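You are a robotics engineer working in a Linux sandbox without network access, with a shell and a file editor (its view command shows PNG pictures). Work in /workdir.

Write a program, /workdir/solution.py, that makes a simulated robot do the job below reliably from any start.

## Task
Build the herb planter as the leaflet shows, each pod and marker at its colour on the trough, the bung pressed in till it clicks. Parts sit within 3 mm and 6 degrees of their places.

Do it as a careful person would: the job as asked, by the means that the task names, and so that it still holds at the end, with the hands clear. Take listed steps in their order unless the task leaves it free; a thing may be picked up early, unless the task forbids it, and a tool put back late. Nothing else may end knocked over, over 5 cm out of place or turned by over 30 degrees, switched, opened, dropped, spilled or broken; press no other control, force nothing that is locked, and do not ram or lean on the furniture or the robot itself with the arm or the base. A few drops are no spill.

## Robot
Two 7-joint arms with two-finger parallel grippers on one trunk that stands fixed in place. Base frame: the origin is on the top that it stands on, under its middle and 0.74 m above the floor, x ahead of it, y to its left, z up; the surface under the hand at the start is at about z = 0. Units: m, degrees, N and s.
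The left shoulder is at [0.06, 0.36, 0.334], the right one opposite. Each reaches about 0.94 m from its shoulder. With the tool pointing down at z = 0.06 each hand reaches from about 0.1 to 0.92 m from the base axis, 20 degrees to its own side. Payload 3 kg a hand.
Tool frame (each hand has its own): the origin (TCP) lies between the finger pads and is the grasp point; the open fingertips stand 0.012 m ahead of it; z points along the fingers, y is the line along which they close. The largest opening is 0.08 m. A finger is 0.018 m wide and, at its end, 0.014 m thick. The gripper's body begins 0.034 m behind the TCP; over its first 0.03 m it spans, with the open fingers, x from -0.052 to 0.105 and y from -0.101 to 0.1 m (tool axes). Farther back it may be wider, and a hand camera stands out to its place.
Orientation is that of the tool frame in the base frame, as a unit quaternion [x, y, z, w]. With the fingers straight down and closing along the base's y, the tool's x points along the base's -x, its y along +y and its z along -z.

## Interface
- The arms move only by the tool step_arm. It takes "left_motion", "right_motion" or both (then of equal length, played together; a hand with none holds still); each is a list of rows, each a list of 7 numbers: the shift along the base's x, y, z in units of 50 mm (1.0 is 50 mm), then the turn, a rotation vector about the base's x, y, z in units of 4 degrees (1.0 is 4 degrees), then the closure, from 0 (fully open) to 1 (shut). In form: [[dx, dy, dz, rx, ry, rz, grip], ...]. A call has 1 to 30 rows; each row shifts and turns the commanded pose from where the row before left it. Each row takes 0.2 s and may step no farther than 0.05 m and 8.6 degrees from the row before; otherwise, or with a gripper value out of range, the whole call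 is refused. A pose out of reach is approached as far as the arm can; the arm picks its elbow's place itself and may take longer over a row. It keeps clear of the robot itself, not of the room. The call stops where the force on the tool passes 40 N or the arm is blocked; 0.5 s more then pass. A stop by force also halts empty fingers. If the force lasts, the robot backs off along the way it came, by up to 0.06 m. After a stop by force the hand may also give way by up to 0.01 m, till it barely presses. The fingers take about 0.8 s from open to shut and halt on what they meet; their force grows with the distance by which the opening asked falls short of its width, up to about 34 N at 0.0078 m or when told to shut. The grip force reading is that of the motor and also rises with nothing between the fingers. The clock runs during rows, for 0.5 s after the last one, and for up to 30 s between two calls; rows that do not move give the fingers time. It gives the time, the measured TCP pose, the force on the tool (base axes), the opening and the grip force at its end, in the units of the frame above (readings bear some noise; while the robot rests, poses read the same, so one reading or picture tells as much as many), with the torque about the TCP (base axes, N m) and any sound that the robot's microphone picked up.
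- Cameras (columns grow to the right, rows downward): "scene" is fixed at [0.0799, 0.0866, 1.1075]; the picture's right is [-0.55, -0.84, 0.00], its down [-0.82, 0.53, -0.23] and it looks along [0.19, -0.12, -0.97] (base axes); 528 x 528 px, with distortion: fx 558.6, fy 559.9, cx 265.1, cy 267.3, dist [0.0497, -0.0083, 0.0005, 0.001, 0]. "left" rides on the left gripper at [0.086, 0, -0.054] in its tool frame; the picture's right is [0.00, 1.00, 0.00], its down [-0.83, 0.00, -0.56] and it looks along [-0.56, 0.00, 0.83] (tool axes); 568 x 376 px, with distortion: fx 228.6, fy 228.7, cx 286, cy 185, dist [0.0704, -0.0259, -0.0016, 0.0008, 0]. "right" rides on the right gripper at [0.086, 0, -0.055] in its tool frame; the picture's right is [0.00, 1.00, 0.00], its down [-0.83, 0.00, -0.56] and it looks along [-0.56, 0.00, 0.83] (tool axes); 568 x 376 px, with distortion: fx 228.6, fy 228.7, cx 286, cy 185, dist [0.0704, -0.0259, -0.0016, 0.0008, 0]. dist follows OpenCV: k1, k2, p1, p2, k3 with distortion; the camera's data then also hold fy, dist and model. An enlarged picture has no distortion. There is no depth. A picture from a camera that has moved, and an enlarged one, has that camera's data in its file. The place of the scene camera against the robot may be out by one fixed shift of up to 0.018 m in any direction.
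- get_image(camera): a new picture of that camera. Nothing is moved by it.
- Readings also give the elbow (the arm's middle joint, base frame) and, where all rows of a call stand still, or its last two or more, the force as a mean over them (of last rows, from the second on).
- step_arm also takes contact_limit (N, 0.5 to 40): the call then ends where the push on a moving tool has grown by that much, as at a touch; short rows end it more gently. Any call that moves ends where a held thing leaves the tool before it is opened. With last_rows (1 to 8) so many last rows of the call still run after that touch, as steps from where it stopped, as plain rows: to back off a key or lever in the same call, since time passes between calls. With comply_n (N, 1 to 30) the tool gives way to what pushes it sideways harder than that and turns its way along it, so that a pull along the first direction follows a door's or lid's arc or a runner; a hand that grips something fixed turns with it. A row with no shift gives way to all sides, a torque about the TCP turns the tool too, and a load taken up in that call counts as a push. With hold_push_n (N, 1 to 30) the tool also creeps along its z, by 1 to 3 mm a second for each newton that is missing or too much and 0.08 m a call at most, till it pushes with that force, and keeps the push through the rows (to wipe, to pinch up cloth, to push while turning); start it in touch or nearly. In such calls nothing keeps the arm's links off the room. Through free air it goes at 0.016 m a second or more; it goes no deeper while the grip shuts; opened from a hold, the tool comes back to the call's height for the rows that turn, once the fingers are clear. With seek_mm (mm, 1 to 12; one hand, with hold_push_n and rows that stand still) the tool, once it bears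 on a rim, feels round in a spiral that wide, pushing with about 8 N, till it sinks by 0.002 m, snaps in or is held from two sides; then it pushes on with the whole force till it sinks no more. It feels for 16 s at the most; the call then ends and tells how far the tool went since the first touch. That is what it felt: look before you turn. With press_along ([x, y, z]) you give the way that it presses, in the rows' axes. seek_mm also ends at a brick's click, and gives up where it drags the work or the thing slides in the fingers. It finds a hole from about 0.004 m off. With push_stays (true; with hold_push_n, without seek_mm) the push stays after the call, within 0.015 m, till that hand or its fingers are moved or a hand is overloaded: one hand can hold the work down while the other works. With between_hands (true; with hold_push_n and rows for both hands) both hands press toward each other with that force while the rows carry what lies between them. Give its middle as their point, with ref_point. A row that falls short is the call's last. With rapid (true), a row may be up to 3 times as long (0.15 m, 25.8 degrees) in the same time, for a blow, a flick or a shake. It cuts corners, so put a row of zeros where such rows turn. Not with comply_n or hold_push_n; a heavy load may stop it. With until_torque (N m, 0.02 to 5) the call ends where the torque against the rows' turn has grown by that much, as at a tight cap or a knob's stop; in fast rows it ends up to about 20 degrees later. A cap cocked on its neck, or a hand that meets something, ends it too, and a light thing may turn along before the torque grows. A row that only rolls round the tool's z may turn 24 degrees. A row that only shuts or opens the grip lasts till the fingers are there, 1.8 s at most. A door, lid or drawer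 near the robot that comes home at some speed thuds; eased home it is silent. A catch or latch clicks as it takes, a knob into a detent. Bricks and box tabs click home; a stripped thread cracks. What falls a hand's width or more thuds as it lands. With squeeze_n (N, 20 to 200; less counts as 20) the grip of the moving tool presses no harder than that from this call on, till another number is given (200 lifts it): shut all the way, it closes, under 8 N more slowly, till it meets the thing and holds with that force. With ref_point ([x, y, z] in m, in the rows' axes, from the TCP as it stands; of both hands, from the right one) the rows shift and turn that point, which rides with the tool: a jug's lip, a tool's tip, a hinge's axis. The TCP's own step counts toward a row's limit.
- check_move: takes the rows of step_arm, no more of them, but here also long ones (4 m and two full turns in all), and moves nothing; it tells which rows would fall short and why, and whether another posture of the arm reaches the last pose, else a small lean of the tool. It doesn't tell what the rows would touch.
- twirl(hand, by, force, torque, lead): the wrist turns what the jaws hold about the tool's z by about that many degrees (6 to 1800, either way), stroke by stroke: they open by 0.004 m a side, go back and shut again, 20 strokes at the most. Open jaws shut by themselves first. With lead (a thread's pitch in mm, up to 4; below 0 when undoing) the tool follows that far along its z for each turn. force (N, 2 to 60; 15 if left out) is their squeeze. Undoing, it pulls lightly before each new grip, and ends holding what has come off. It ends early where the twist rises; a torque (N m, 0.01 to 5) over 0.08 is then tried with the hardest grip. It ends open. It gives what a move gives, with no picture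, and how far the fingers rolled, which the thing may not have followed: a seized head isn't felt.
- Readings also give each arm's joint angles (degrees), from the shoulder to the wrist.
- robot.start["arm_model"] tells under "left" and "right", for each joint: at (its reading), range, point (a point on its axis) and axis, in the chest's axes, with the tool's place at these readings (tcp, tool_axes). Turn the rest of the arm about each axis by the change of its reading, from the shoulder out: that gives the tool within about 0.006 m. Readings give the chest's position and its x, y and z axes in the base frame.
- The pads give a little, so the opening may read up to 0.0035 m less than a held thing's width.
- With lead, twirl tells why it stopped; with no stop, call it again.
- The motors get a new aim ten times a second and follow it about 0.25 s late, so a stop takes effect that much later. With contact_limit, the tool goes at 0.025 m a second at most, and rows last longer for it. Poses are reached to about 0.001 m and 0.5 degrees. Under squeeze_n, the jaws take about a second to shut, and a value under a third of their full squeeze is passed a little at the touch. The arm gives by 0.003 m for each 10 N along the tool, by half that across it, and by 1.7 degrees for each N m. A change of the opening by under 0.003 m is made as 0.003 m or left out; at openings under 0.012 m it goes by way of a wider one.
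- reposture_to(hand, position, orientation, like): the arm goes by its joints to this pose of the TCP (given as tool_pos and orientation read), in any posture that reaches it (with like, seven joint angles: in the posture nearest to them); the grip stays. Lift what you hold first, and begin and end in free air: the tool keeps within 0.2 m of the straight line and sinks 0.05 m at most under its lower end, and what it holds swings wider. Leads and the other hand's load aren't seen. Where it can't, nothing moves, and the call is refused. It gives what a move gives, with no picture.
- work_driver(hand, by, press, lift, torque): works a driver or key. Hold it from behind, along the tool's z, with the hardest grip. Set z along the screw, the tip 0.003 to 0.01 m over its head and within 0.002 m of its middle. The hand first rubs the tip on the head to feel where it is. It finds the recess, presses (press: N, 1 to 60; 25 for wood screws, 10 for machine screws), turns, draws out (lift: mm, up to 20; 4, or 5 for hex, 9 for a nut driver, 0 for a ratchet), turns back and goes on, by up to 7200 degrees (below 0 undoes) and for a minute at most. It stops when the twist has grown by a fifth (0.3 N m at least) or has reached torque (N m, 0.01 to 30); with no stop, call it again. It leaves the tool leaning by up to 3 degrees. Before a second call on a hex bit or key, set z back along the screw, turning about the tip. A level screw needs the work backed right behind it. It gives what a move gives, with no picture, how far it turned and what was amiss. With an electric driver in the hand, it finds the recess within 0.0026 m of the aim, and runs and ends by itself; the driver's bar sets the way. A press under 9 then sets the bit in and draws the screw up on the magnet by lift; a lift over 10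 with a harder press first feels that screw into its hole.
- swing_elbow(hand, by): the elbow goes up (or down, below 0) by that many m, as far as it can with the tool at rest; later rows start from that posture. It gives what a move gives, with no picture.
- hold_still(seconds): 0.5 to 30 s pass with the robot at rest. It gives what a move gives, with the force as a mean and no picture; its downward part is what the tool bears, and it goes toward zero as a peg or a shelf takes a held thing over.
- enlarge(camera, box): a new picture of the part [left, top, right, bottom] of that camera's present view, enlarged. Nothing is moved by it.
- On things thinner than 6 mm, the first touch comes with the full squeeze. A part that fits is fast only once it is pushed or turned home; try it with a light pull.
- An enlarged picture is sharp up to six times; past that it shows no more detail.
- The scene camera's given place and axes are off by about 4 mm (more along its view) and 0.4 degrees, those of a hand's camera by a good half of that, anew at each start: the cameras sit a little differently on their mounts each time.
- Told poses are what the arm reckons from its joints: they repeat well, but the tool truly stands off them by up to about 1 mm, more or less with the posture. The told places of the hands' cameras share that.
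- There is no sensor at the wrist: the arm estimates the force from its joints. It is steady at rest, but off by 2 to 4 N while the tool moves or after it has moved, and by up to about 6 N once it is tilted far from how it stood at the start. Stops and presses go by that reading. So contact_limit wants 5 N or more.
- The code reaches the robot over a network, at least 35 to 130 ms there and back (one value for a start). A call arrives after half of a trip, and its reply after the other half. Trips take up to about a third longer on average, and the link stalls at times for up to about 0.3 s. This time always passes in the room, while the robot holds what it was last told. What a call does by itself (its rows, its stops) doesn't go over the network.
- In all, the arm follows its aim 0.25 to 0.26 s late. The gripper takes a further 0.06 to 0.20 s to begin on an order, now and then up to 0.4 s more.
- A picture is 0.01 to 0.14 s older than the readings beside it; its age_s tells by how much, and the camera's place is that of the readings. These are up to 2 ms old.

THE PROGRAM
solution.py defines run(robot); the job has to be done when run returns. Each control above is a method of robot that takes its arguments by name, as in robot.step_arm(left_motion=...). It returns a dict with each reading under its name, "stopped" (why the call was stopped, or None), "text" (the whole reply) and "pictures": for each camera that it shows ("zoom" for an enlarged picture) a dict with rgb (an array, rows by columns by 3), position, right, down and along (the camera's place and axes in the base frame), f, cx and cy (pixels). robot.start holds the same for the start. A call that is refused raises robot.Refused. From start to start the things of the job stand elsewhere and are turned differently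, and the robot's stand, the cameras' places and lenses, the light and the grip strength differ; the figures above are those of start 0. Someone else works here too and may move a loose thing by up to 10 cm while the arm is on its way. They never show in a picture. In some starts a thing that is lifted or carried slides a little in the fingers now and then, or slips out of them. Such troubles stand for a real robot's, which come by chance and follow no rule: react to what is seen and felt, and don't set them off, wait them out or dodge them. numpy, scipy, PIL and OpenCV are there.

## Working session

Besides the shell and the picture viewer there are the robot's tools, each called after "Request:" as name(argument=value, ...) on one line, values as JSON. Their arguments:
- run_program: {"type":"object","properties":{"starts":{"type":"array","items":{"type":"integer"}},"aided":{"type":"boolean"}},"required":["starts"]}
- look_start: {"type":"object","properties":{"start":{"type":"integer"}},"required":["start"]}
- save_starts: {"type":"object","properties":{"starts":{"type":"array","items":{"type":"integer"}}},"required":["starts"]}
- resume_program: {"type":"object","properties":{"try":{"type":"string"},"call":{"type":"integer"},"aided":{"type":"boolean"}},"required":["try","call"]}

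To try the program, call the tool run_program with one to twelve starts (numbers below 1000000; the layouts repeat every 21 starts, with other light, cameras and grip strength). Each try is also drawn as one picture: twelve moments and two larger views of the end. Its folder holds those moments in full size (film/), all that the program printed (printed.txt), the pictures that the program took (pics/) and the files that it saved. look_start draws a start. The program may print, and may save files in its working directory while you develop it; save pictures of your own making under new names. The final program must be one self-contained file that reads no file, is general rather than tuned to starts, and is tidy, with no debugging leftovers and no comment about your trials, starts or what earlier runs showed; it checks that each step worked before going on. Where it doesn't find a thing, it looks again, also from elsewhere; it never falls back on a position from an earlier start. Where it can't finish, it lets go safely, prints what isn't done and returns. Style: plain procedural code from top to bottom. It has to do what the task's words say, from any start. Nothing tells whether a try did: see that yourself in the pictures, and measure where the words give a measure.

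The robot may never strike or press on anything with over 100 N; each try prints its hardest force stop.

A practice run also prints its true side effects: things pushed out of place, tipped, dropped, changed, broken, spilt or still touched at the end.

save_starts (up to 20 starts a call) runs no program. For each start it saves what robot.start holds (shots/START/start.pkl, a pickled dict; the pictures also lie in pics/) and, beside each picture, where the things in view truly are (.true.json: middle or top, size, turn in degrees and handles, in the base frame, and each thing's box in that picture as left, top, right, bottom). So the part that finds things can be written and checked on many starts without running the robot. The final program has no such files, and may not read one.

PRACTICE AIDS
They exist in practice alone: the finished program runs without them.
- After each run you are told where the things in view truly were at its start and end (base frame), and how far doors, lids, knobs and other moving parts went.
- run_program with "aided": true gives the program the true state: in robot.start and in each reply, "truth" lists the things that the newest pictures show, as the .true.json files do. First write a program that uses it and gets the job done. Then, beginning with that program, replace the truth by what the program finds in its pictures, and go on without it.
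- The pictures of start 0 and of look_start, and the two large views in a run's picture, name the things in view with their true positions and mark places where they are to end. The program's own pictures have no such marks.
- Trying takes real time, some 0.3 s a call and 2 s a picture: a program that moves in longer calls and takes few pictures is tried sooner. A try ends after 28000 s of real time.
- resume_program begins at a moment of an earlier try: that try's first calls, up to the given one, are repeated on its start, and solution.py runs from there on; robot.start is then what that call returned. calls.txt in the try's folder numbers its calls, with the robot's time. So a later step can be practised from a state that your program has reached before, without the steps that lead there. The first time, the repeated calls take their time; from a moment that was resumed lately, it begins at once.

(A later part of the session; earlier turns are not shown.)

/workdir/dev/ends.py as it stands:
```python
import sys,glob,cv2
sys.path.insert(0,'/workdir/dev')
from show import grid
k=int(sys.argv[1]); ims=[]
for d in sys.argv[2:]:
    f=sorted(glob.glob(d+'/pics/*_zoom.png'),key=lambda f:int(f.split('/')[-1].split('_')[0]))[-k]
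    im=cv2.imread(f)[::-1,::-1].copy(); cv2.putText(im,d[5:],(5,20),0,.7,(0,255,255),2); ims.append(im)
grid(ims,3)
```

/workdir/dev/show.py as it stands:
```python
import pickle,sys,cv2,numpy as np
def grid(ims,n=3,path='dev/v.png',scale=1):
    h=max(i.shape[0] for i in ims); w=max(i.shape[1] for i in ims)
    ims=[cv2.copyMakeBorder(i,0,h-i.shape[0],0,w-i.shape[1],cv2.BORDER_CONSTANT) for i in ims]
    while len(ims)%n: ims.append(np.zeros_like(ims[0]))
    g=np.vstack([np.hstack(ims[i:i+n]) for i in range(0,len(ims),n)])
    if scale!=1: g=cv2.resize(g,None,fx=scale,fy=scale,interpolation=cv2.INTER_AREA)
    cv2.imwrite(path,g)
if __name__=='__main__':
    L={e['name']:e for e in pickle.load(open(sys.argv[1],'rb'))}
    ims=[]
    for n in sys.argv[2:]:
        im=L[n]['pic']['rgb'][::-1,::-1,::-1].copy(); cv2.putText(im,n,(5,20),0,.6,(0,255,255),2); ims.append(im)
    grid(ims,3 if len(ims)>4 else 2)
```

Request:
run_program(starts=[230,231,232,233,234,236,237,238,239,240,241,242])

```text
start 230: the program ran to its end; ended at 977 s after 540 calls; force stops 0; side effects: none; picture: runs/092_start230/film.png
truly, at the start (base frame, m): herb planter trough middle [0.36, -0.114, 0.041], turned -91.0 degrees; pot plate middle [0.203, -0.105, 0.017], turned -46.0 degrees; pot basket middle [0.228, -0.336, 0.038], turned 164.0 degrees; seedling dome middle [0.254, -0.516, 0.034], turned -22.0 degrees; basil pod middle [0.344, 0.111, 0.042], turned -91.0 degrees; basil marker middle [0.31, 0.176, 0.034], turned -91.0 degrees; pot basket middle [0.37, -0.333, 0.038], turned 37.0 degrees; seedling dome middle [0.36, -0.424, 0.037], turned 91.0 degrees; thyme pod middle [0.457, 0.092, 0.042], turned 156.0 degrees; pot basket middle [0.474, -0.364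, 0.038], turned -87.0 degrees; seedling dome middle [0.458, -0.481, 0.037], turned 25.0 degrees; chives pod middle [0.245, 0.051, 0.042], turned -158.0 degrees; chives marker middle [0.255, 0.177, 0.034], turned -91.0 degrees; gauge tube middle [0.27, 0.242, 0.052], turned -91.0 degrees; level float middle [0.335, 0.241, 0.06], turned -91.0 degrees; lamp post middle [0.435, 0.175, 0.095], turned -91.0 degrees
truly, at the end (base frame, m): herb planter trough middle [0.36, -0.115, 0.041], turned -90.0 degrees; pot plate middle [0.368, -0.115, 0.074], turned -91.0 degrees; pot basket middle [0.368, -0.181, 0.063], turned -155.0 degrees; seedling dome middle [0.368, -0.181, 0.108], turned 112.0 degrees; basil pod middle [0.369, -0.048, 0.071], turned -121.0 degrees; basil marker middle [0.322, -0.048, 0.079], turned -91.0 degrees; pot basket middle [0.368, -0.115, 0.063], turned 86.0 degrees; seedling dome middle [0.368, -0.115, 0.108], turned 107.0 degrees; thyme pod middle [0.368, -0.115, 0.071], turned 139.0 degrees; thyme marker middle [0.322, -0.114, 0.079], turned -90.0 degrees; pot basket middle [0.369, -0.049, 0.063], turned -6.0 degrees; seedling dome middle [0.368, -0.048, 0.108], turned 108.0 degrees; chives pod middle [0.368, -0.181, 0.071], turned -177.0 degrees; chives marker middle [0.321, -0.181, 0.079], turned -91.0 degrees; gauge tube middle [0.33, -0.235, 0.06], turned 96.0 degrees; level float middle [0.33, -0.235, 0.068], turned -77.0 degrees
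The planter is built.

start 231: the program ran to its end; ended at 1025 s after 571 calls; force stops 0; side effects: none; picture: runs/092_start231/film.png
truly, at the start (base frame, m): herb planter trough middle [0.348, -0.083, 0.041], turned -87.0 degrees; pot plate middle [0.204, -0.101, 0.018], turned 79.0 degrees; pot basket middle [0.291, -0.34, 0.038], turned -77.0 degrees; seedling dome middle [0.258, -0.475, 0.037], turned 178.0 degrees; basil pod middle [0.319, 0.141, 0.042], turned -87.0 degrees; basil marker middle [0.28, 0.204, 0.034], turned -87.0 degrees; pot basket middle [0.221, -0.335, 0.038], turned 93.0 degrees; seedling dome middle [0.358, -0.452, 0.037], turned -9.0 degrees; thyme pod middle [0.46, 0.18, 0.042], turned -155.0 degrees; thyme marker middle [0.335, 0.207, 0.034], turned -87.0 degrees; pot basket middle [0.37, -0.299, 0.038], turned 141.0 degrees; seedling dome middle [0.489, -0.418, 0.037], turned -102.0 degrees; chives pod middle [0.254, 0.062, 0.042], turned -102.0 degrees; chives marker middle [0.225, 0.201, 0.034], turned -87.0 degrees; gauge tube middle [0.237, 0.267, 0.052], turned -87.0 degrees; level float middle [0.302, 0.27, 0.06], turned -87.0 degrees
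truly, at the end (base frame, m): herb planter trough middle [0.347, -0.083, 0.041], turned -87.0 degrees; pot plate middle [0.355, -0.083, 0.074], turned 93.0 degrees; pot basket middle [0.355, -0.083, 0.063], turned -118.0 degrees; seedling dome middle [0.358, -0.15, 0.108], turned -120.0 degrees; basil pod middle [0.352, -0.017, 0.071], turned -130.0 degrees; basil marker middle [0.305, -0.019, 0.079], turned -88.0 degrees; pot basket middle [0.358, -0.149, 0.063], turned 139.0 degrees; seedling dome middle [0.355, -0.082, 0.108], turned 67.0 degrees; thyme pod middle [0.355, -0.083, 0.071], turned -161.0 degrees; thyme marker middle [0.308, -0.085, 0.079], turned -87.0 degrees; pot basket middle [0.353, -0.017, 0.063], turned 145.0 degrees; seedling dome middle [0.353, -0.018, 0.108], turned -8.0 degrees; chives pod middle [0.359, -0.149, 0.071], turned -136.0 degrees; chives marker middle [0.311, -0.151, 0.079], turned -88.0 degrees; gauge tube middle [0.322, -0.205, 0.06], turned -22.0 degrees; level float middle [0.322, -0.206, 0.068], turned 90.0 degrees
Setback: the basket is not where it was.
The planter is built.

start 232: the program ran to its end; ended at 954 s after 543 calls; force stops 0; side effects: none; picture: runs/092_start232/film.png
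truly, at the start (base frame, m): herb planter trough middle [0.364, -0.108, 0.041], turned -88.0 degrees; pot plate middle [0.25, -0.111, 0.018], turned -88.0 degrees; pot basket middle [0.278, -0.346, 0.038], turned -88.0 degrees; seedling dome middle [0.242, -0.441, 0.037], turned 42.0 degrees; basil pod middle [0.368, 0.099, 0.042], turned -30.0 degrees; basil marker middle [0.301, 0.18, 0.034], turned -88.0 degrees; pot basket middle [0.459, -0.417, 0.038], turned -15.0 degrees; seedling dome middle [0.378, -0.509, 0.034], turned 9.0 degrees; thyme pod middle [0.473, 0.15, 0.042], turned -86.0 degrees; thyme marker middle [0.356, 0.182, 0.034], turned -88.0 degrees; pot basket middle [0.45, -0.322, 0.038], turned -15.0 degrees; seedling dome middle [0.471, -0.506, 0.034], turned 17.0 degrees; chives pod middle [0.228, 0.051, 0.042], turned 66.0 degrees; chives marker middle [0.246, 0.179, 0.034], turned -88.0 degrees; gauge tube middle [0.259, 0.244, 0.052], turned -88.0 degrees; level float middle [0.324, 0.246, 0.06], turned -88.0 degrees
truly, at the end (base frame, m): herb planter trough middle [0.363, -0.108, 0.041], turned -88.0 degrees; pot plate middle [0.371, -0.108, 0.074], turned -88.0 degrees; pot basket middle [0.374, -0.174, 0.063], turned -49.0 degrees; seedling dome middle [0.374, -0.173, 0.108], turned -33.0 degrees; basil pod middle [0.369, -0.042, 0.071], turned -78.0 degrees; basil marker middle [0.322, -0.043, 0.079], turned -88.0 degrees; pot basket middle [0.369, -0.042, 0.063], turned 74.0 degrees; seedling dome middle [0.371, -0.107, 0.108], turned 56.0 degrees; thyme pod middle [0.371, -0.108, 0.071], turned -98.0 degrees; thyme marker middle [0.324, -0.109, 0.079], turned -88.0 degrees; pot basket middle [0.371, -0.107, 0.063], turned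 34.0 degrees; seedling dome middle [0.369, -0.042, 0.108], turned 122.0 degrees; chives pod middle [0.374, -0.173, 0.071], turned 21.0 degrees; chives marker middle [0.327, -0.175, 0.079], turned -88.0 degrees; gauge tube middle [0.337, -0.23, 0.06], turned 95.0 degrees; level float middle [0.337, -0.23, 0.068], turned -60.0 degrees
The planter is built.

start 233: the program ran to its end; ended at 947 s after 536 calls; force stops 0; side effects: none; picture: runs/092_start233/film.png
truly, at the start (base frame, m): herb planter trough middle [0.362, -0.133, 0.041], turned -91.0 degrees; pot plate middle [0.258, -0.111, 0.018], turned -96.0 degrees; pot basket middle [0.264, -0.366, 0.038], turned -91.0 degrees; seedling dome middle [0.265, -0.494, 0.037], turned 121.0 degrees; basil pod middle [0.35, 0.092, 0.042], turned -91.0 degrees; basil marker middle [0.316, 0.158, 0.034], turned -91.0 degrees; pot basket middle [0.356, -0.368, 0.038], turned -91.0 degrees; seedling dome middle [0.354, -0.463, 0.037], turned -91.0 degrees; thyme pod middle [0.456, 0.076, 0.042], turned -26.0 degrees; thyme marker middle [0.371, 0.157, 0.034], turned -91.0 degrees; pot basket middle [0.485, -0.365, 0.038], turned 149.0 degrees; seedling dome middle [0.447, -0.54, 0.033], turned 36.0 degrees; chives pod middle [0.222, 0.087, 0.042], turned 69.0 degrees; chives marker middle [0.261, 0.16, 0.034], turned -91.0 degrees; gauge tube middle [0.278, 0.224, 0.052], turned -91.0 degrees; level float middle [0.343, 0.223, 0.06], turned -91.0 degrees
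truly, at the end (base frame, m): herb planter trough middle [0.362, -0.133, 0.041], turned -91.0 degrees; pot plate middle [0.37, -0.134, 0.074], turned -91.0 degrees; pot basket middle [0.368, -0.199, 0.063], turned -35.0 degrees; seedling dome middle [0.368, -0.199, 0.108], turned 166.0 degrees; basil pod middle [0.371, -0.068, 0.071], turned -125.0 degrees; basil marker middle [0.325, -0.066, 0.079], turned -91.0 degrees; pot basket middle [0.37, -0.134, 0.063], turned -46.0 degrees; seedling dome middle [0.37, -0.133, 0.108], turned -18.0 degrees; thyme pod middle [0.37, -0.133, 0.071], turned -49.0 degrees; thyme marker middle [0.323, -0.132, 0.079], turned -91.0 degrees; pot basket middle [0.372, -0.067, 0.063], turned -151.0 degrees; seedling dome middle [0.372, -0.067, 0.108], turned 142.0 degrees; chives pod middle [0.368, -0.2, 0.071], turned -7.0 degrees; chives marker middle [0.321, -0.198, 0.079], turned -91.0 degrees; gauge tube middle [0.328, -0.253, 0.06], turned 42.0 degrees; level float middle [0.328, -0.253, 0.068], turned -35.0 degrees
The planter is built.

start 234: the program ran to its end; ended at 1147 s after 610 calls; force stops 0; side effects: none; picture: runs/092_start234/film.png
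truly, at the start (base frame, m): herb planter trough middle [0.362, 0.001, 0.041], turned -89.0 degrees; pot plate middle [0.248, -0.002, 0.018], turned -89.0 degrees; pot basket middle [0.248, -0.241, 0.038], turned 85.0 degrees; seedling dome middle [0.24, -0.349, 0.037], turned -83.0 degrees; basil pod middle [0.338, 0.225, 0.042], turned -89.0 degrees; basil marker middle [0.302, 0.289, 0.034], turned -89.0 degrees; pot basket middle [0.351, -0.211, 0.038], turned -97.0 degrees; seedling dome middle [0.368, -0.329, 0.037], turned -89.0 degrees; thyme pod middle [0.482, 0.238, 0.042], turned -60.0 degrees; thyme marker middle [0.357, 0.291, 0.034], turned -89.0 degrees; pot basket middle [0.438, -0.255, 0.038], turned 8.0 degrees; seedling dome middle [0.521, -0.367, 0.034], turned -23.0 degrees; chives pod middle [0.213, 0.228, 0.042], turned -39.0 degrees; chives marker middle [0.247, 0.288, 0.034], turned -89.0 degrees; gauge tube middle [0.26, 0.353, 0.052], turned -89.0 degrees; level float middle [0.325, 0.355, 0.06], turned -89.0 degrees
truly, at the end (base frame, m): herb planter trough middle [0.362, 0.001, 0.041], turned -89.0 degrees; pot plate middle [0.37, 0.001, 0.074], turned -89.0 degrees; pot basket middle [0.372, -0.065, 0.063], turned 107.0 degrees; seedling dome middle [0.372, -0.066, 0.108], turned 0.0 degrees; basil pod middle [0.368, 0.066, 0.071], turned -94.0 degrees; basil marker middle [0.321, 0.066, 0.079], turned -89.0 degrees; pot basket middle [0.37, 0.0, 0.063], turned -68.0 degrees; seedling dome middle [0.37, 0.0, 0.108], turned -111.0 degrees; thyme pod middle [0.37, 0.001, 0.071], turned -159.0 degrees; thyme marker middle [0.323, 0.0, 0.079], turned -89.0 degrees; pot basket middle [0.368, 0.067, 0.063], turned 23.0 degrees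; seedling dome middle [0.368, 0.067, 0.108], turned 62.0 degrees; chives pod middle [0.371, -0.065, 0.071], turned -74.0 degrees; chives marker middle [0.324, -0.066, 0.079], turned -89.0 degrees; gauge tube middle [0.334, -0.121, 0.06], turned -40.0 degrees; level float middle [0.334, -0.122, 0.068], turned 119.0 degrees
Setback: the basket is not where it was.
Setback: the bung is not where it was.
Setback: the bung has turned in the fingers.
The planter is built.

start 236: the program ran to its end; ended at 1081 s after 608 calls; force stops 0; side effects: none; picture: runs/092_start236/film.png
truly, at the start (base frame, m): herb planter trough middle [0.353, -0.109, 0.041], turned -87.0 degrees; pot plate middle [0.216, -0.12, 0.018], turned -110.0 degrees; pot basket middle [0.313, -0.334, 0.038], turned -165.0 degrees; seedling dome middle [0.219, -0.514, 0.032], turned -12.0 degrees; basil pod middle [0.323, 0.115, 0.042], turned -87.0 degrees; basil marker middle [0.285, 0.178, 0.034], turned -87.0 degrees; pot basket middle [0.272, -0.423, 0.038], turned -75.0 degrees; seedling dome middle [0.377, -0.486, 0.037], turned 52.0 degrees; thyme pod middle [0.398, 0.119, 0.042], turned -87.0 degrees; thyme marker middle [0.34, 0.181, 0.034], turned -87.0 degrees; pot basket middle [0.468, -0.322, 0.038], turned 89.0 degrees; seedling dome middle [0.486, -0.422, 0.037], turned 34.0 degrees; chives pod middle [0.226, 0.081, 0.042], turned -70.0 degrees; chives marker middle [0.23, 0.176, 0.034], turned -87.0 degrees; gauge tube middle [0.242, 0.241, 0.052], turned -87.0 degrees; level float middle [0.307, 0.245, 0.06], turned -87.0 degrees
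truly, at the end (base frame, m): herb planter trough middle [0.351, -0.108, 0.041], turned -86.0 degrees; pot plate middle [0.359, -0.108, 0.074], turned -86.0 degrees; pot basket middle [0.359, -0.108, 0.063], turned -178.0 degrees; seedling dome middle [0.363, -0.173, 0.108], turned -60.0 degrees; basil pod middle [0.355, -0.042, 0.071], turned -102.0 degrees; basil marker middle [0.308, -0.045, 0.079], turned -86.0 degrees; pot basket middle [0.363, -0.174, 0.063], turned -45.0 degrees; seedling dome middle [0.359, -0.107, 0.108], turned 120.0 degrees; thyme pod middle [0.36, -0.107, 0.071], turned -109.0 degrees; thyme marker middle [0.312, -0.11, 0.079], turned -87.0 degrees; pot basket middle [0.355, -0.042, 0.063], turned 109.0 degrees; seedling dome middle [0.356, -0.041, 0.108], turned 87.0 degrees; chives pod middle [0.363, -0.173, 0.071], turned -97.0 degrees; chives marker middle [0.316, -0.176, 0.079], turned -87.0 degrees; gauge tube middle [0.329, -0.231, 0.06], turned -79.0 degrees; level float middle [0.329, -0.23, 0.068], turned -113.0 degrees
Setback: the basket is not where it was.
Setback: the tube has slipped out of the fingers.
The planter is built.

start 237: the program ran to its end; ended at 1387 s after 658 calls; force stops 2, the hardest at 95 N; side effects: none; picture: runs/092_start237/film.png
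truly, at the start (base frame, m): herb planter trough middle [0.289, -0.176, 0.041], turned -87.0 degrees; pot plate middle [0.157, -0.114, 0.018], turned -88.0 degrees; pot basket middle [0.186, -0.359, 0.038], turned 76.0 degrees; seedling dome middle [0.22, -0.564, 0.037], turned -2.0 degrees; basil pod middle [0.26, 0.048, 0.042], turned -87.0 degrees; basil marker middle [0.222, 0.111, 0.034], turned -87.0 degrees; pot basket middle [0.3, -0.41, 0.038], turned -87.0 degrees; seedling dome middle [0.305, -0.505, 0.037], turned -87.0 degrees; thyme pod middle [0.405, 0.064, 0.042], turned -14.0 degrees; thyme marker middle [0.277, 0.114, 0.034], turned -87.0 degrees; pot basket middle [0.439, -0.386, 0.038], turned -69.0 degrees; seedling dome middle [0.413, -0.538, 0.037], turned -24.0 degrees; chives pod middle [0.185, 0.044, 0.042], turned -87.0 degrees; chives marker middle [0.167, 0.109, 0.034], turned -87.0 degrees; gauge tube middle [0.179, 0.174, 0.052], turned -87.0 degrees; level float middle [0.244, 0.178, 0.06], turned -87.0 degrees
truly, at the end (base frame, m): herb planter trough middle [0.289, -0.175, 0.041], turned -86.0 degrees; pot plate middle [0.297, -0.174, 0.074], turned -86.0 degrees; pot basket middle [0.301, -0.24, 0.063], turned 145.0 degrees; seedling dome middle [0.296, -0.173, 0.108], turned 77.0 degrees; basil pod middle [0.292, -0.108, 0.071], turned -105.0 degrees; basil marker middle [0.245, -0.111, 0.079], turned 94.0 degrees; pot basket middle [0.296, -0.174, 0.063], turned -72.0 degrees; seedling dome middle [0.301, -0.24, 0.108], turned -27.0 degrees; thyme pod middle [0.297, -0.174, 0.071], turned -78.0 degrees; thyme marker middle [0.25, -0.178, 0.079], turned -87.0 degrees; pot basket middle [0.293, -0.108, 0.063], turned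 -49.0 degrees; seedling dome middle [0.293, -0.107, 0.108], turned -3.0 degrees; chives pod middle [0.302, -0.24, 0.071], turned -124.0 degrees; chives marker middle [0.254, -0.243, 0.079], turned 94.0 degrees; gauge tube middle [0.267, -0.298, 0.06], turned -135.0 degrees; level float middle [0.267, -0.297, 0.068], turned -33.0 degrees
The planter is built.

start 238: the program ran to its end; ended at 1014 s after 561 calls; force stops 0; side effects: none; picture: runs/092_start238/film.png
truly, at the start (base frame, m): herb planter trough middle [0.362, -0.143, 0.041], turned -90.0 degrees; pot plate middle [0.221, -0.165, 0.018], turned 65.0 degrees; pot basket middle [0.289, -0.375, 0.038], turned -102.0 degrees; seedling dome middle [0.264, -0.526, 0.037], turned 123.0 degrees; basil pod middle [0.344, 0.082, 0.042], turned -90.0 degrees; basil marker middle [0.309, 0.147, 0.034], turned -90.0 degrees; pot basket middle [0.362, -0.378, 0.038], turned -90.0 degrees; seedling dome middle [0.37, -0.493, 0.037], turned 17.0 degrees; thyme pod middle [0.464, 0.087, 0.042], turned -157.0 degrees; thyme marker middle [0.364, 0.147, 0.034], turned -90.0 degrees; pot basket middle [0.493, -0.392, 0.038], turned 94.0 degrees; seedling dome middle [0.53, -0.495, 0.033], turned 140.0 degrees; chives pod middle [0.248, 0.01, 0.042], turned -27.0 degrees; chives marker middle [0.254, 0.147, 0.034], turned -90.0 degrees; gauge tube middle [0.268, 0.212, 0.052], turned -90.0 degrees; level float middle [0.333, 0.212, 0.06], turned -90.0 degrees
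truly, at the end (base frame, m): herb planter trough middle [0.361, -0.142, 0.041], turned -90.0 degrees; pot plate middle [0.369, -0.142, 0.074], turned 90.0 degrees; pot basket middle [0.369, -0.208, 0.063], turned -65.0 degrees; seedling dome middle [0.369, -0.208, 0.108], turned 159.0 degrees; basil pod middle [0.368, -0.076, 0.071], turned -102.0 degrees; basil marker middle [0.322, -0.076, 0.079], turned -90.0 degrees; pot basket middle [0.37, -0.142, 0.063], turned -45.0 degrees; seedling dome middle [0.37, -0.143, 0.108], turned 40.0 degrees; thyme pod middle [0.37, -0.142, 0.071], turned 179.0 degrees; thyme marker middle [0.323, -0.142, 0.079], turned -90.0 degrees; pot basket middle [0.369, -0.076, 0.063], turned 122.0 degrees; seedling dome middle [0.369, -0.076, 0.108], turned 169.0 degrees; chives pod middle [0.369, -0.207, 0.071], turned -65.0 degrees; chives marker middle [0.323, -0.208, 0.079], turned -90.0 degrees; gauge tube middle [0.332, -0.263, 0.06], turned 46.0 degrees; level float middle [0.331, -0.263, 0.068], turned -41.0 degrees
The planter is built.

start 239: the program ran to its end; ended at 1056 s after 577 calls; force stops 0; side effects: none; picture: runs/092_start239/film.png
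truly, at the start (base frame, m): herb planter trough middle [0.354, -0.04, 0.041], turned -87.0 degrees; pot plate middle [0.24, -0.046, 0.018], turned -87.0 degrees; pot basket middle [0.263, -0.273, 0.038], turned -34.0 degrees; seedling dome middle [0.227, -0.433, 0.033], turned 88.0 degrees; basil pod middle [0.288, 0.163, 0.042], turned -133.0 degrees; basil marker middle [0.285, 0.246, 0.034], turned -87.0 degrees; pot basket middle [0.376, -0.298, 0.038], turned 88.0 degrees; seedling dome middle [0.371, -0.408, 0.037], turned -134.0 degrees; thyme pod middle [0.473, 0.17, 0.042], turned 17.0 degrees; thyme marker middle [0.34, 0.249, 0.034], turned -87.0 degrees; pot basket middle [0.457, -0.27, 0.038], turned -87.0 degrees; seedling dome middle [0.494, -0.399, 0.037], turned -59.0 degrees; chives pod middle [0.226, 0.124, 0.042], turned 90.0 degrees; chives marker middle [0.23, 0.243, 0.034], turned -87.0 degrees; gauge tube middle [0.241, 0.309, 0.052], turned -87.0 degrees; level float middle [0.306, 0.313, 0.06], turned -87.0 degrees
truly, at the end (base frame, m): herb planter trough middle [0.353, -0.04, 0.041], turned -87.0 degrees; pot plate middle [0.361, -0.04, 0.074], turned -87.0 degrees; pot basket middle [0.365, -0.106, 0.063], turned -41.0 degrees; seedling dome middle [0.365, -0.106, 0.108], turned 137.0 degrees; basil pod middle [0.357, 0.026, 0.071], turned -169.0 degrees; basil marker middle [0.311, 0.024, 0.079], turned -87.0 degrees; pot basket middle [0.361, -0.04, 0.063], turned -172.0 degrees; seedling dome middle [0.361, -0.04, 0.108], turned -119.0 degrees; thyme pod middle [0.361, -0.041, 0.071], turned 16.0 degrees; thyme marker middle [0.314, -0.042, 0.079], turned -87.0 degrees; pot basket middle [0.358, 0.026, 0.063], turned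 -52.0 degrees; seedling dome middle [0.358, 0.026, 0.108], turned -27.0 degrees; chives pod middle [0.364, -0.106, 0.071], turned 43.0 degrees; chives marker middle [0.317, -0.108, 0.079], turned -87.0 degrees; gauge tube middle [0.329, -0.163, 0.06], turned -14.0 degrees; level float middle [0.329, -0.163, 0.068], turned 115.0 degrees
Setback: the bung has turned in the fingers.
Setback: the bung cannot be put there as it is held.
Setback: the bung cannot be put there as it is held.
The planter is built.

start 240: the program ran to its end; ended at 1150 s after 613 calls; force stops 0; side effects: none; picture: runs/092_start240/film.png
truly, at the start (base frame, m): herb planter trough middle [0.362, -0.175, 0.041], turned -89.0 degrees; pot plate middle [0.248, -0.177, 0.018], turned -89.0 degrees; pot basket middle [0.181, -0.42, 0.022], turned -41.0 degrees; seedling dome middle [0.284, -0.525, 0.037], turned -95.0 degrees; basil pod middle [0.341, 0.05, 0.042], turned -89.0 degrees; basil marker middle [0.305, 0.114, 0.034], turned -89.0 degrees; pot basket middle [0.351, -0.409, 0.038], turned -129.0 degrees; thyme pod middle [0.469, 0.028, 0.042], turned 80.0 degrees; thyme marker middle [0.36, 0.115, 0.034], turned -89.0 degrees; pot basket middle [0.456, -0.409, 0.038], turned -89.0 degrees; seedling dome middle [0.515, -0.523, 0.037], turned 16.0 degrees; chives pod middle [0.17, -0.035, 0.016], turned -92.0 degrees; chives marker middle [0.25, 0.114, 0.034], turned -89.0 degrees; gauge tube middle [0.265, 0.179, 0.052], turned -89.0 degrees; level float middle [0.33, 0.18, 0.06], turned -89.0 degrees; lamp post middle [0.43, 0.116, 0.095], turned -89.0 degrees
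truly, at the end (base frame, m): herb planter trough middle [0.363, -0.176, 0.041], turned -89.0 degrees; pot plate middle [0.371, -0.176, 0.074], turned -90.0 degrees; pot basket middle [0.371, -0.242, 0.063], turned -75.0 degrees; seedling dome middle [0.371, -0.241, 0.108], turned -60.0 degrees; basil pod middle [0.37, -0.11, 0.071], turned -120.0 degrees; basil marker middle [0.323, -0.11, 0.079], turned -89.0 degrees; pot basket middle [0.371, -0.175, 0.063], turned -79.0 degrees; seedling dome middle [0.371, -0.175, 0.108], turned 19.0 degrees; thyme pod middle [0.371, -0.176, 0.071], turned 70.0 degrees; thyme marker middle [0.324, -0.176, 0.079], turned -89.0 degrees; pot basket middle [0.371, -0.109, 0.063], turned -64.0 degrees; seedling dome middle [0.37, -0.11, 0.108], turned 42.0 degrees; chives pod middle [0.372, -0.242, 0.071], turned -168.0 degrees; chives marker middle [0.324, -0.242, 0.079], turned -89.0 degrees; gauge tube middle [0.333, -0.297, 0.06], turned 39.0 degrees; level float middle [0.333, -0.297, 0.068], turned -43.0 degrees
Setback: the dome is not where it was.
The planter is built.

start 241: the program ran to its end; ended at 1072 s after 608 calls; force stops 0; side effects: none; picture: runs/092_start241/film.png
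truly, at the start (base frame, m): herb planter trough middle [0.347, -0.116, 0.041], turned -90.0 degrees; pot plate middle [0.233, -0.117, 0.018], turned -90.0 degrees; pot basket middle [0.239, -0.363, 0.038], turned 128.0 degrees; seedling dome middle [0.227, -0.492, 0.037], turned 91.0 degrees; basil pod middle [0.284, 0.081, 0.042], turned 3.0 degrees; basil marker middle [0.291, 0.173, 0.034], turned -90.0 degrees; pot basket middle [0.348, -0.351, 0.038], turned -90.0 degrees; seedling dome middle [0.351, -0.483, 0.037], turned -179.0 degrees; thyme pod middle [0.456, 0.106, 0.042], turned -67.0 degrees; thyme marker middle [0.346, 0.174, 0.034], turned -90.0 degrees; pot basket middle [0.44, -0.35, 0.038], turned -90.0 degrees; seedling dome middle [0.45, -0.471, 0.037], turned 64.0 degrees; chives pod middle [0.201, 0.02, 0.042], turned 105.0 degrees; chives marker middle [0.236, 0.173, 0.034], turned -90.0 degrees; gauge tube middle [0.251, 0.238, 0.052], turned -90.0 degrees; level float middle [0.316, 0.238, 0.06], turned -90.0 degrees
truly, at the end (base frame, m): herb planter trough middle [0.346, -0.116, 0.041], turned -90.0 degrees; pot plate middle [0.355, -0.116, 0.074], turned -90.0 degrees; pot basket middle [0.355, -0.183, 0.063], turned -173.0 degrees; seedling dome middle [0.355, -0.182, 0.108], turned 38.0 degrees; basil pod middle [0.354, -0.05, 0.071], turned -51.0 degrees; basil marker middle [0.307, -0.05, 0.079], turned -90.0 degrees; pot basket middle [0.355, -0.116, 0.063], turned -42.0 degrees; seedling dome middle [0.355, -0.116, 0.108], turned -101.0 degrees; thyme pod middle [0.356, -0.116, 0.071], turned -113.0 degrees; thyme marker middle [0.307, -0.117, 0.079], turned -89.0 degrees; pot basket middle [0.354, -0.05, 0.063], turned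 -26.0 degrees; seedling dome middle [0.354, -0.05, 0.108], turned 7.0 degrees; chives pod middle [0.355, -0.182, 0.071], turned 152.0 degrees; chives marker middle [0.308, -0.183, 0.079], turned -90.0 degrees; gauge tube middle [0.317, -0.238, 0.06], turned 36.0 degrees; level float middle [0.317, -0.237, 0.068], turned -112.0 degrees
Setback: the dome does not show at its seat.
The planter is built.

start 242: the program ran to its end; ended at 1085 s after 587 calls; force stops 0; side effects: none; picture: runs/092_start242/film.png
truly, at the start (base frame, m): herb planter trough middle [0.352, -0.138, 0.041], turned -88.0 degrees; pot plate middle [0.238, -0.142, 0.018], turned -88.0 degrees; pot basket middle [0.195, -0.36, 0.032], turned 68.0 degrees; seedling dome middle [0.236, -0.485, 0.037], turned -44.0 degrees; basil pod middle [0.326, 0.086, 0.042], turned -88.0 degrees; basil marker middle [0.289, 0.15, 0.034], turned -88.0 degrees; pot basket middle [0.36, -0.373, 0.038], turned -88.0 degrees; seedling dome middle [0.328, -0.45, 0.037], turned 167.0 degrees; thyme pod middle [0.487, 0.135, 0.042], turned -33.0 degrees; thyme marker middle [0.344, 0.152, 0.034], turned -88.0 degrees; pot basket middle [0.448, -0.349, 0.038], turned 30.0 degrees; seedling dome middle [0.491, -0.464, 0.037], turned -177.0 degrees; chives pod middle [0.239, 0.047, 0.042], turned 84.0 degrees; chives marker middle [0.234, 0.148, 0.034], turned -88.0 degrees; gauge tube middle [0.247, 0.214, 0.052], turned -88.0 degrees; level float middle [0.312, 0.216, 0.06], turned -88.0 degrees
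truly, at the end (base frame, m): herb planter trough middle [0.351, -0.137, 0.041], turned -88.0 degrees; pot plate middle [0.36, -0.136, 0.074], turned -88.0 degrees; pot basket middle [0.363, -0.202, 0.063], turned -97.0 degrees; seedling dome middle [0.362, -0.202, 0.108], turned 44.0 degrees; basil pod middle [0.357, -0.07, 0.071], turned -117.0 degrees; basil marker middle [0.31, -0.072, 0.079], turned -88.0 degrees; pot basket middle [0.36, -0.137, 0.063], turned -38.0 degrees; seedling dome middle [0.359, -0.136, 0.108], turned -166.0 degrees; thyme pod middle [0.359, -0.137, 0.071], turned -91.0 degrees; thyme marker middle [0.312, -0.138, 0.079], turned -88.0 degrees; pot basket middle [0.358, -0.071, 0.063], turned 83.0 degrees; seedling dome middle [0.358, -0.07, 0.108], turned -150.0 degrees; chives pod middle [0.362, -0.202, 0.071], turned 52.0 degrees; chives marker middle [0.315, -0.204, 0.079], turned -88.0 degrees; gauge tube middle [0.326, -0.259, 0.06], turned 32.0 degrees; level float middle [0.327, -0.259, 0.068], turned -101.0 degrees
Setback: the basket is not where it was.
The planter is built.
```

```bash
cd /workdir && md5sum solution.py dev/final_v14.py && ls runs | tail -15 && python3 dev/ends.py 1 runs/092_* && ls runs/092_start237 && cat runs/092_start237/printed.txt && grep -n -i -E "stop|force" runs/092_start237/calls.txt | head -20
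```

```text
51260251a2b1efdba6b36c00a8e3bee0  solution.py
51260251a2b1efdba6b36c00a8e3bee0  dev/final_v14.py
089_start227
090_start227
091_start227
092_start230
092_start231
092_start232
092_start233
092_start234
092_start236
092_start237
092_start238
092_start239
092_start240
092_start241
092_start242
calls.txt
film
film.png
pics
printed.txt
solution.py
The planter is built.
```

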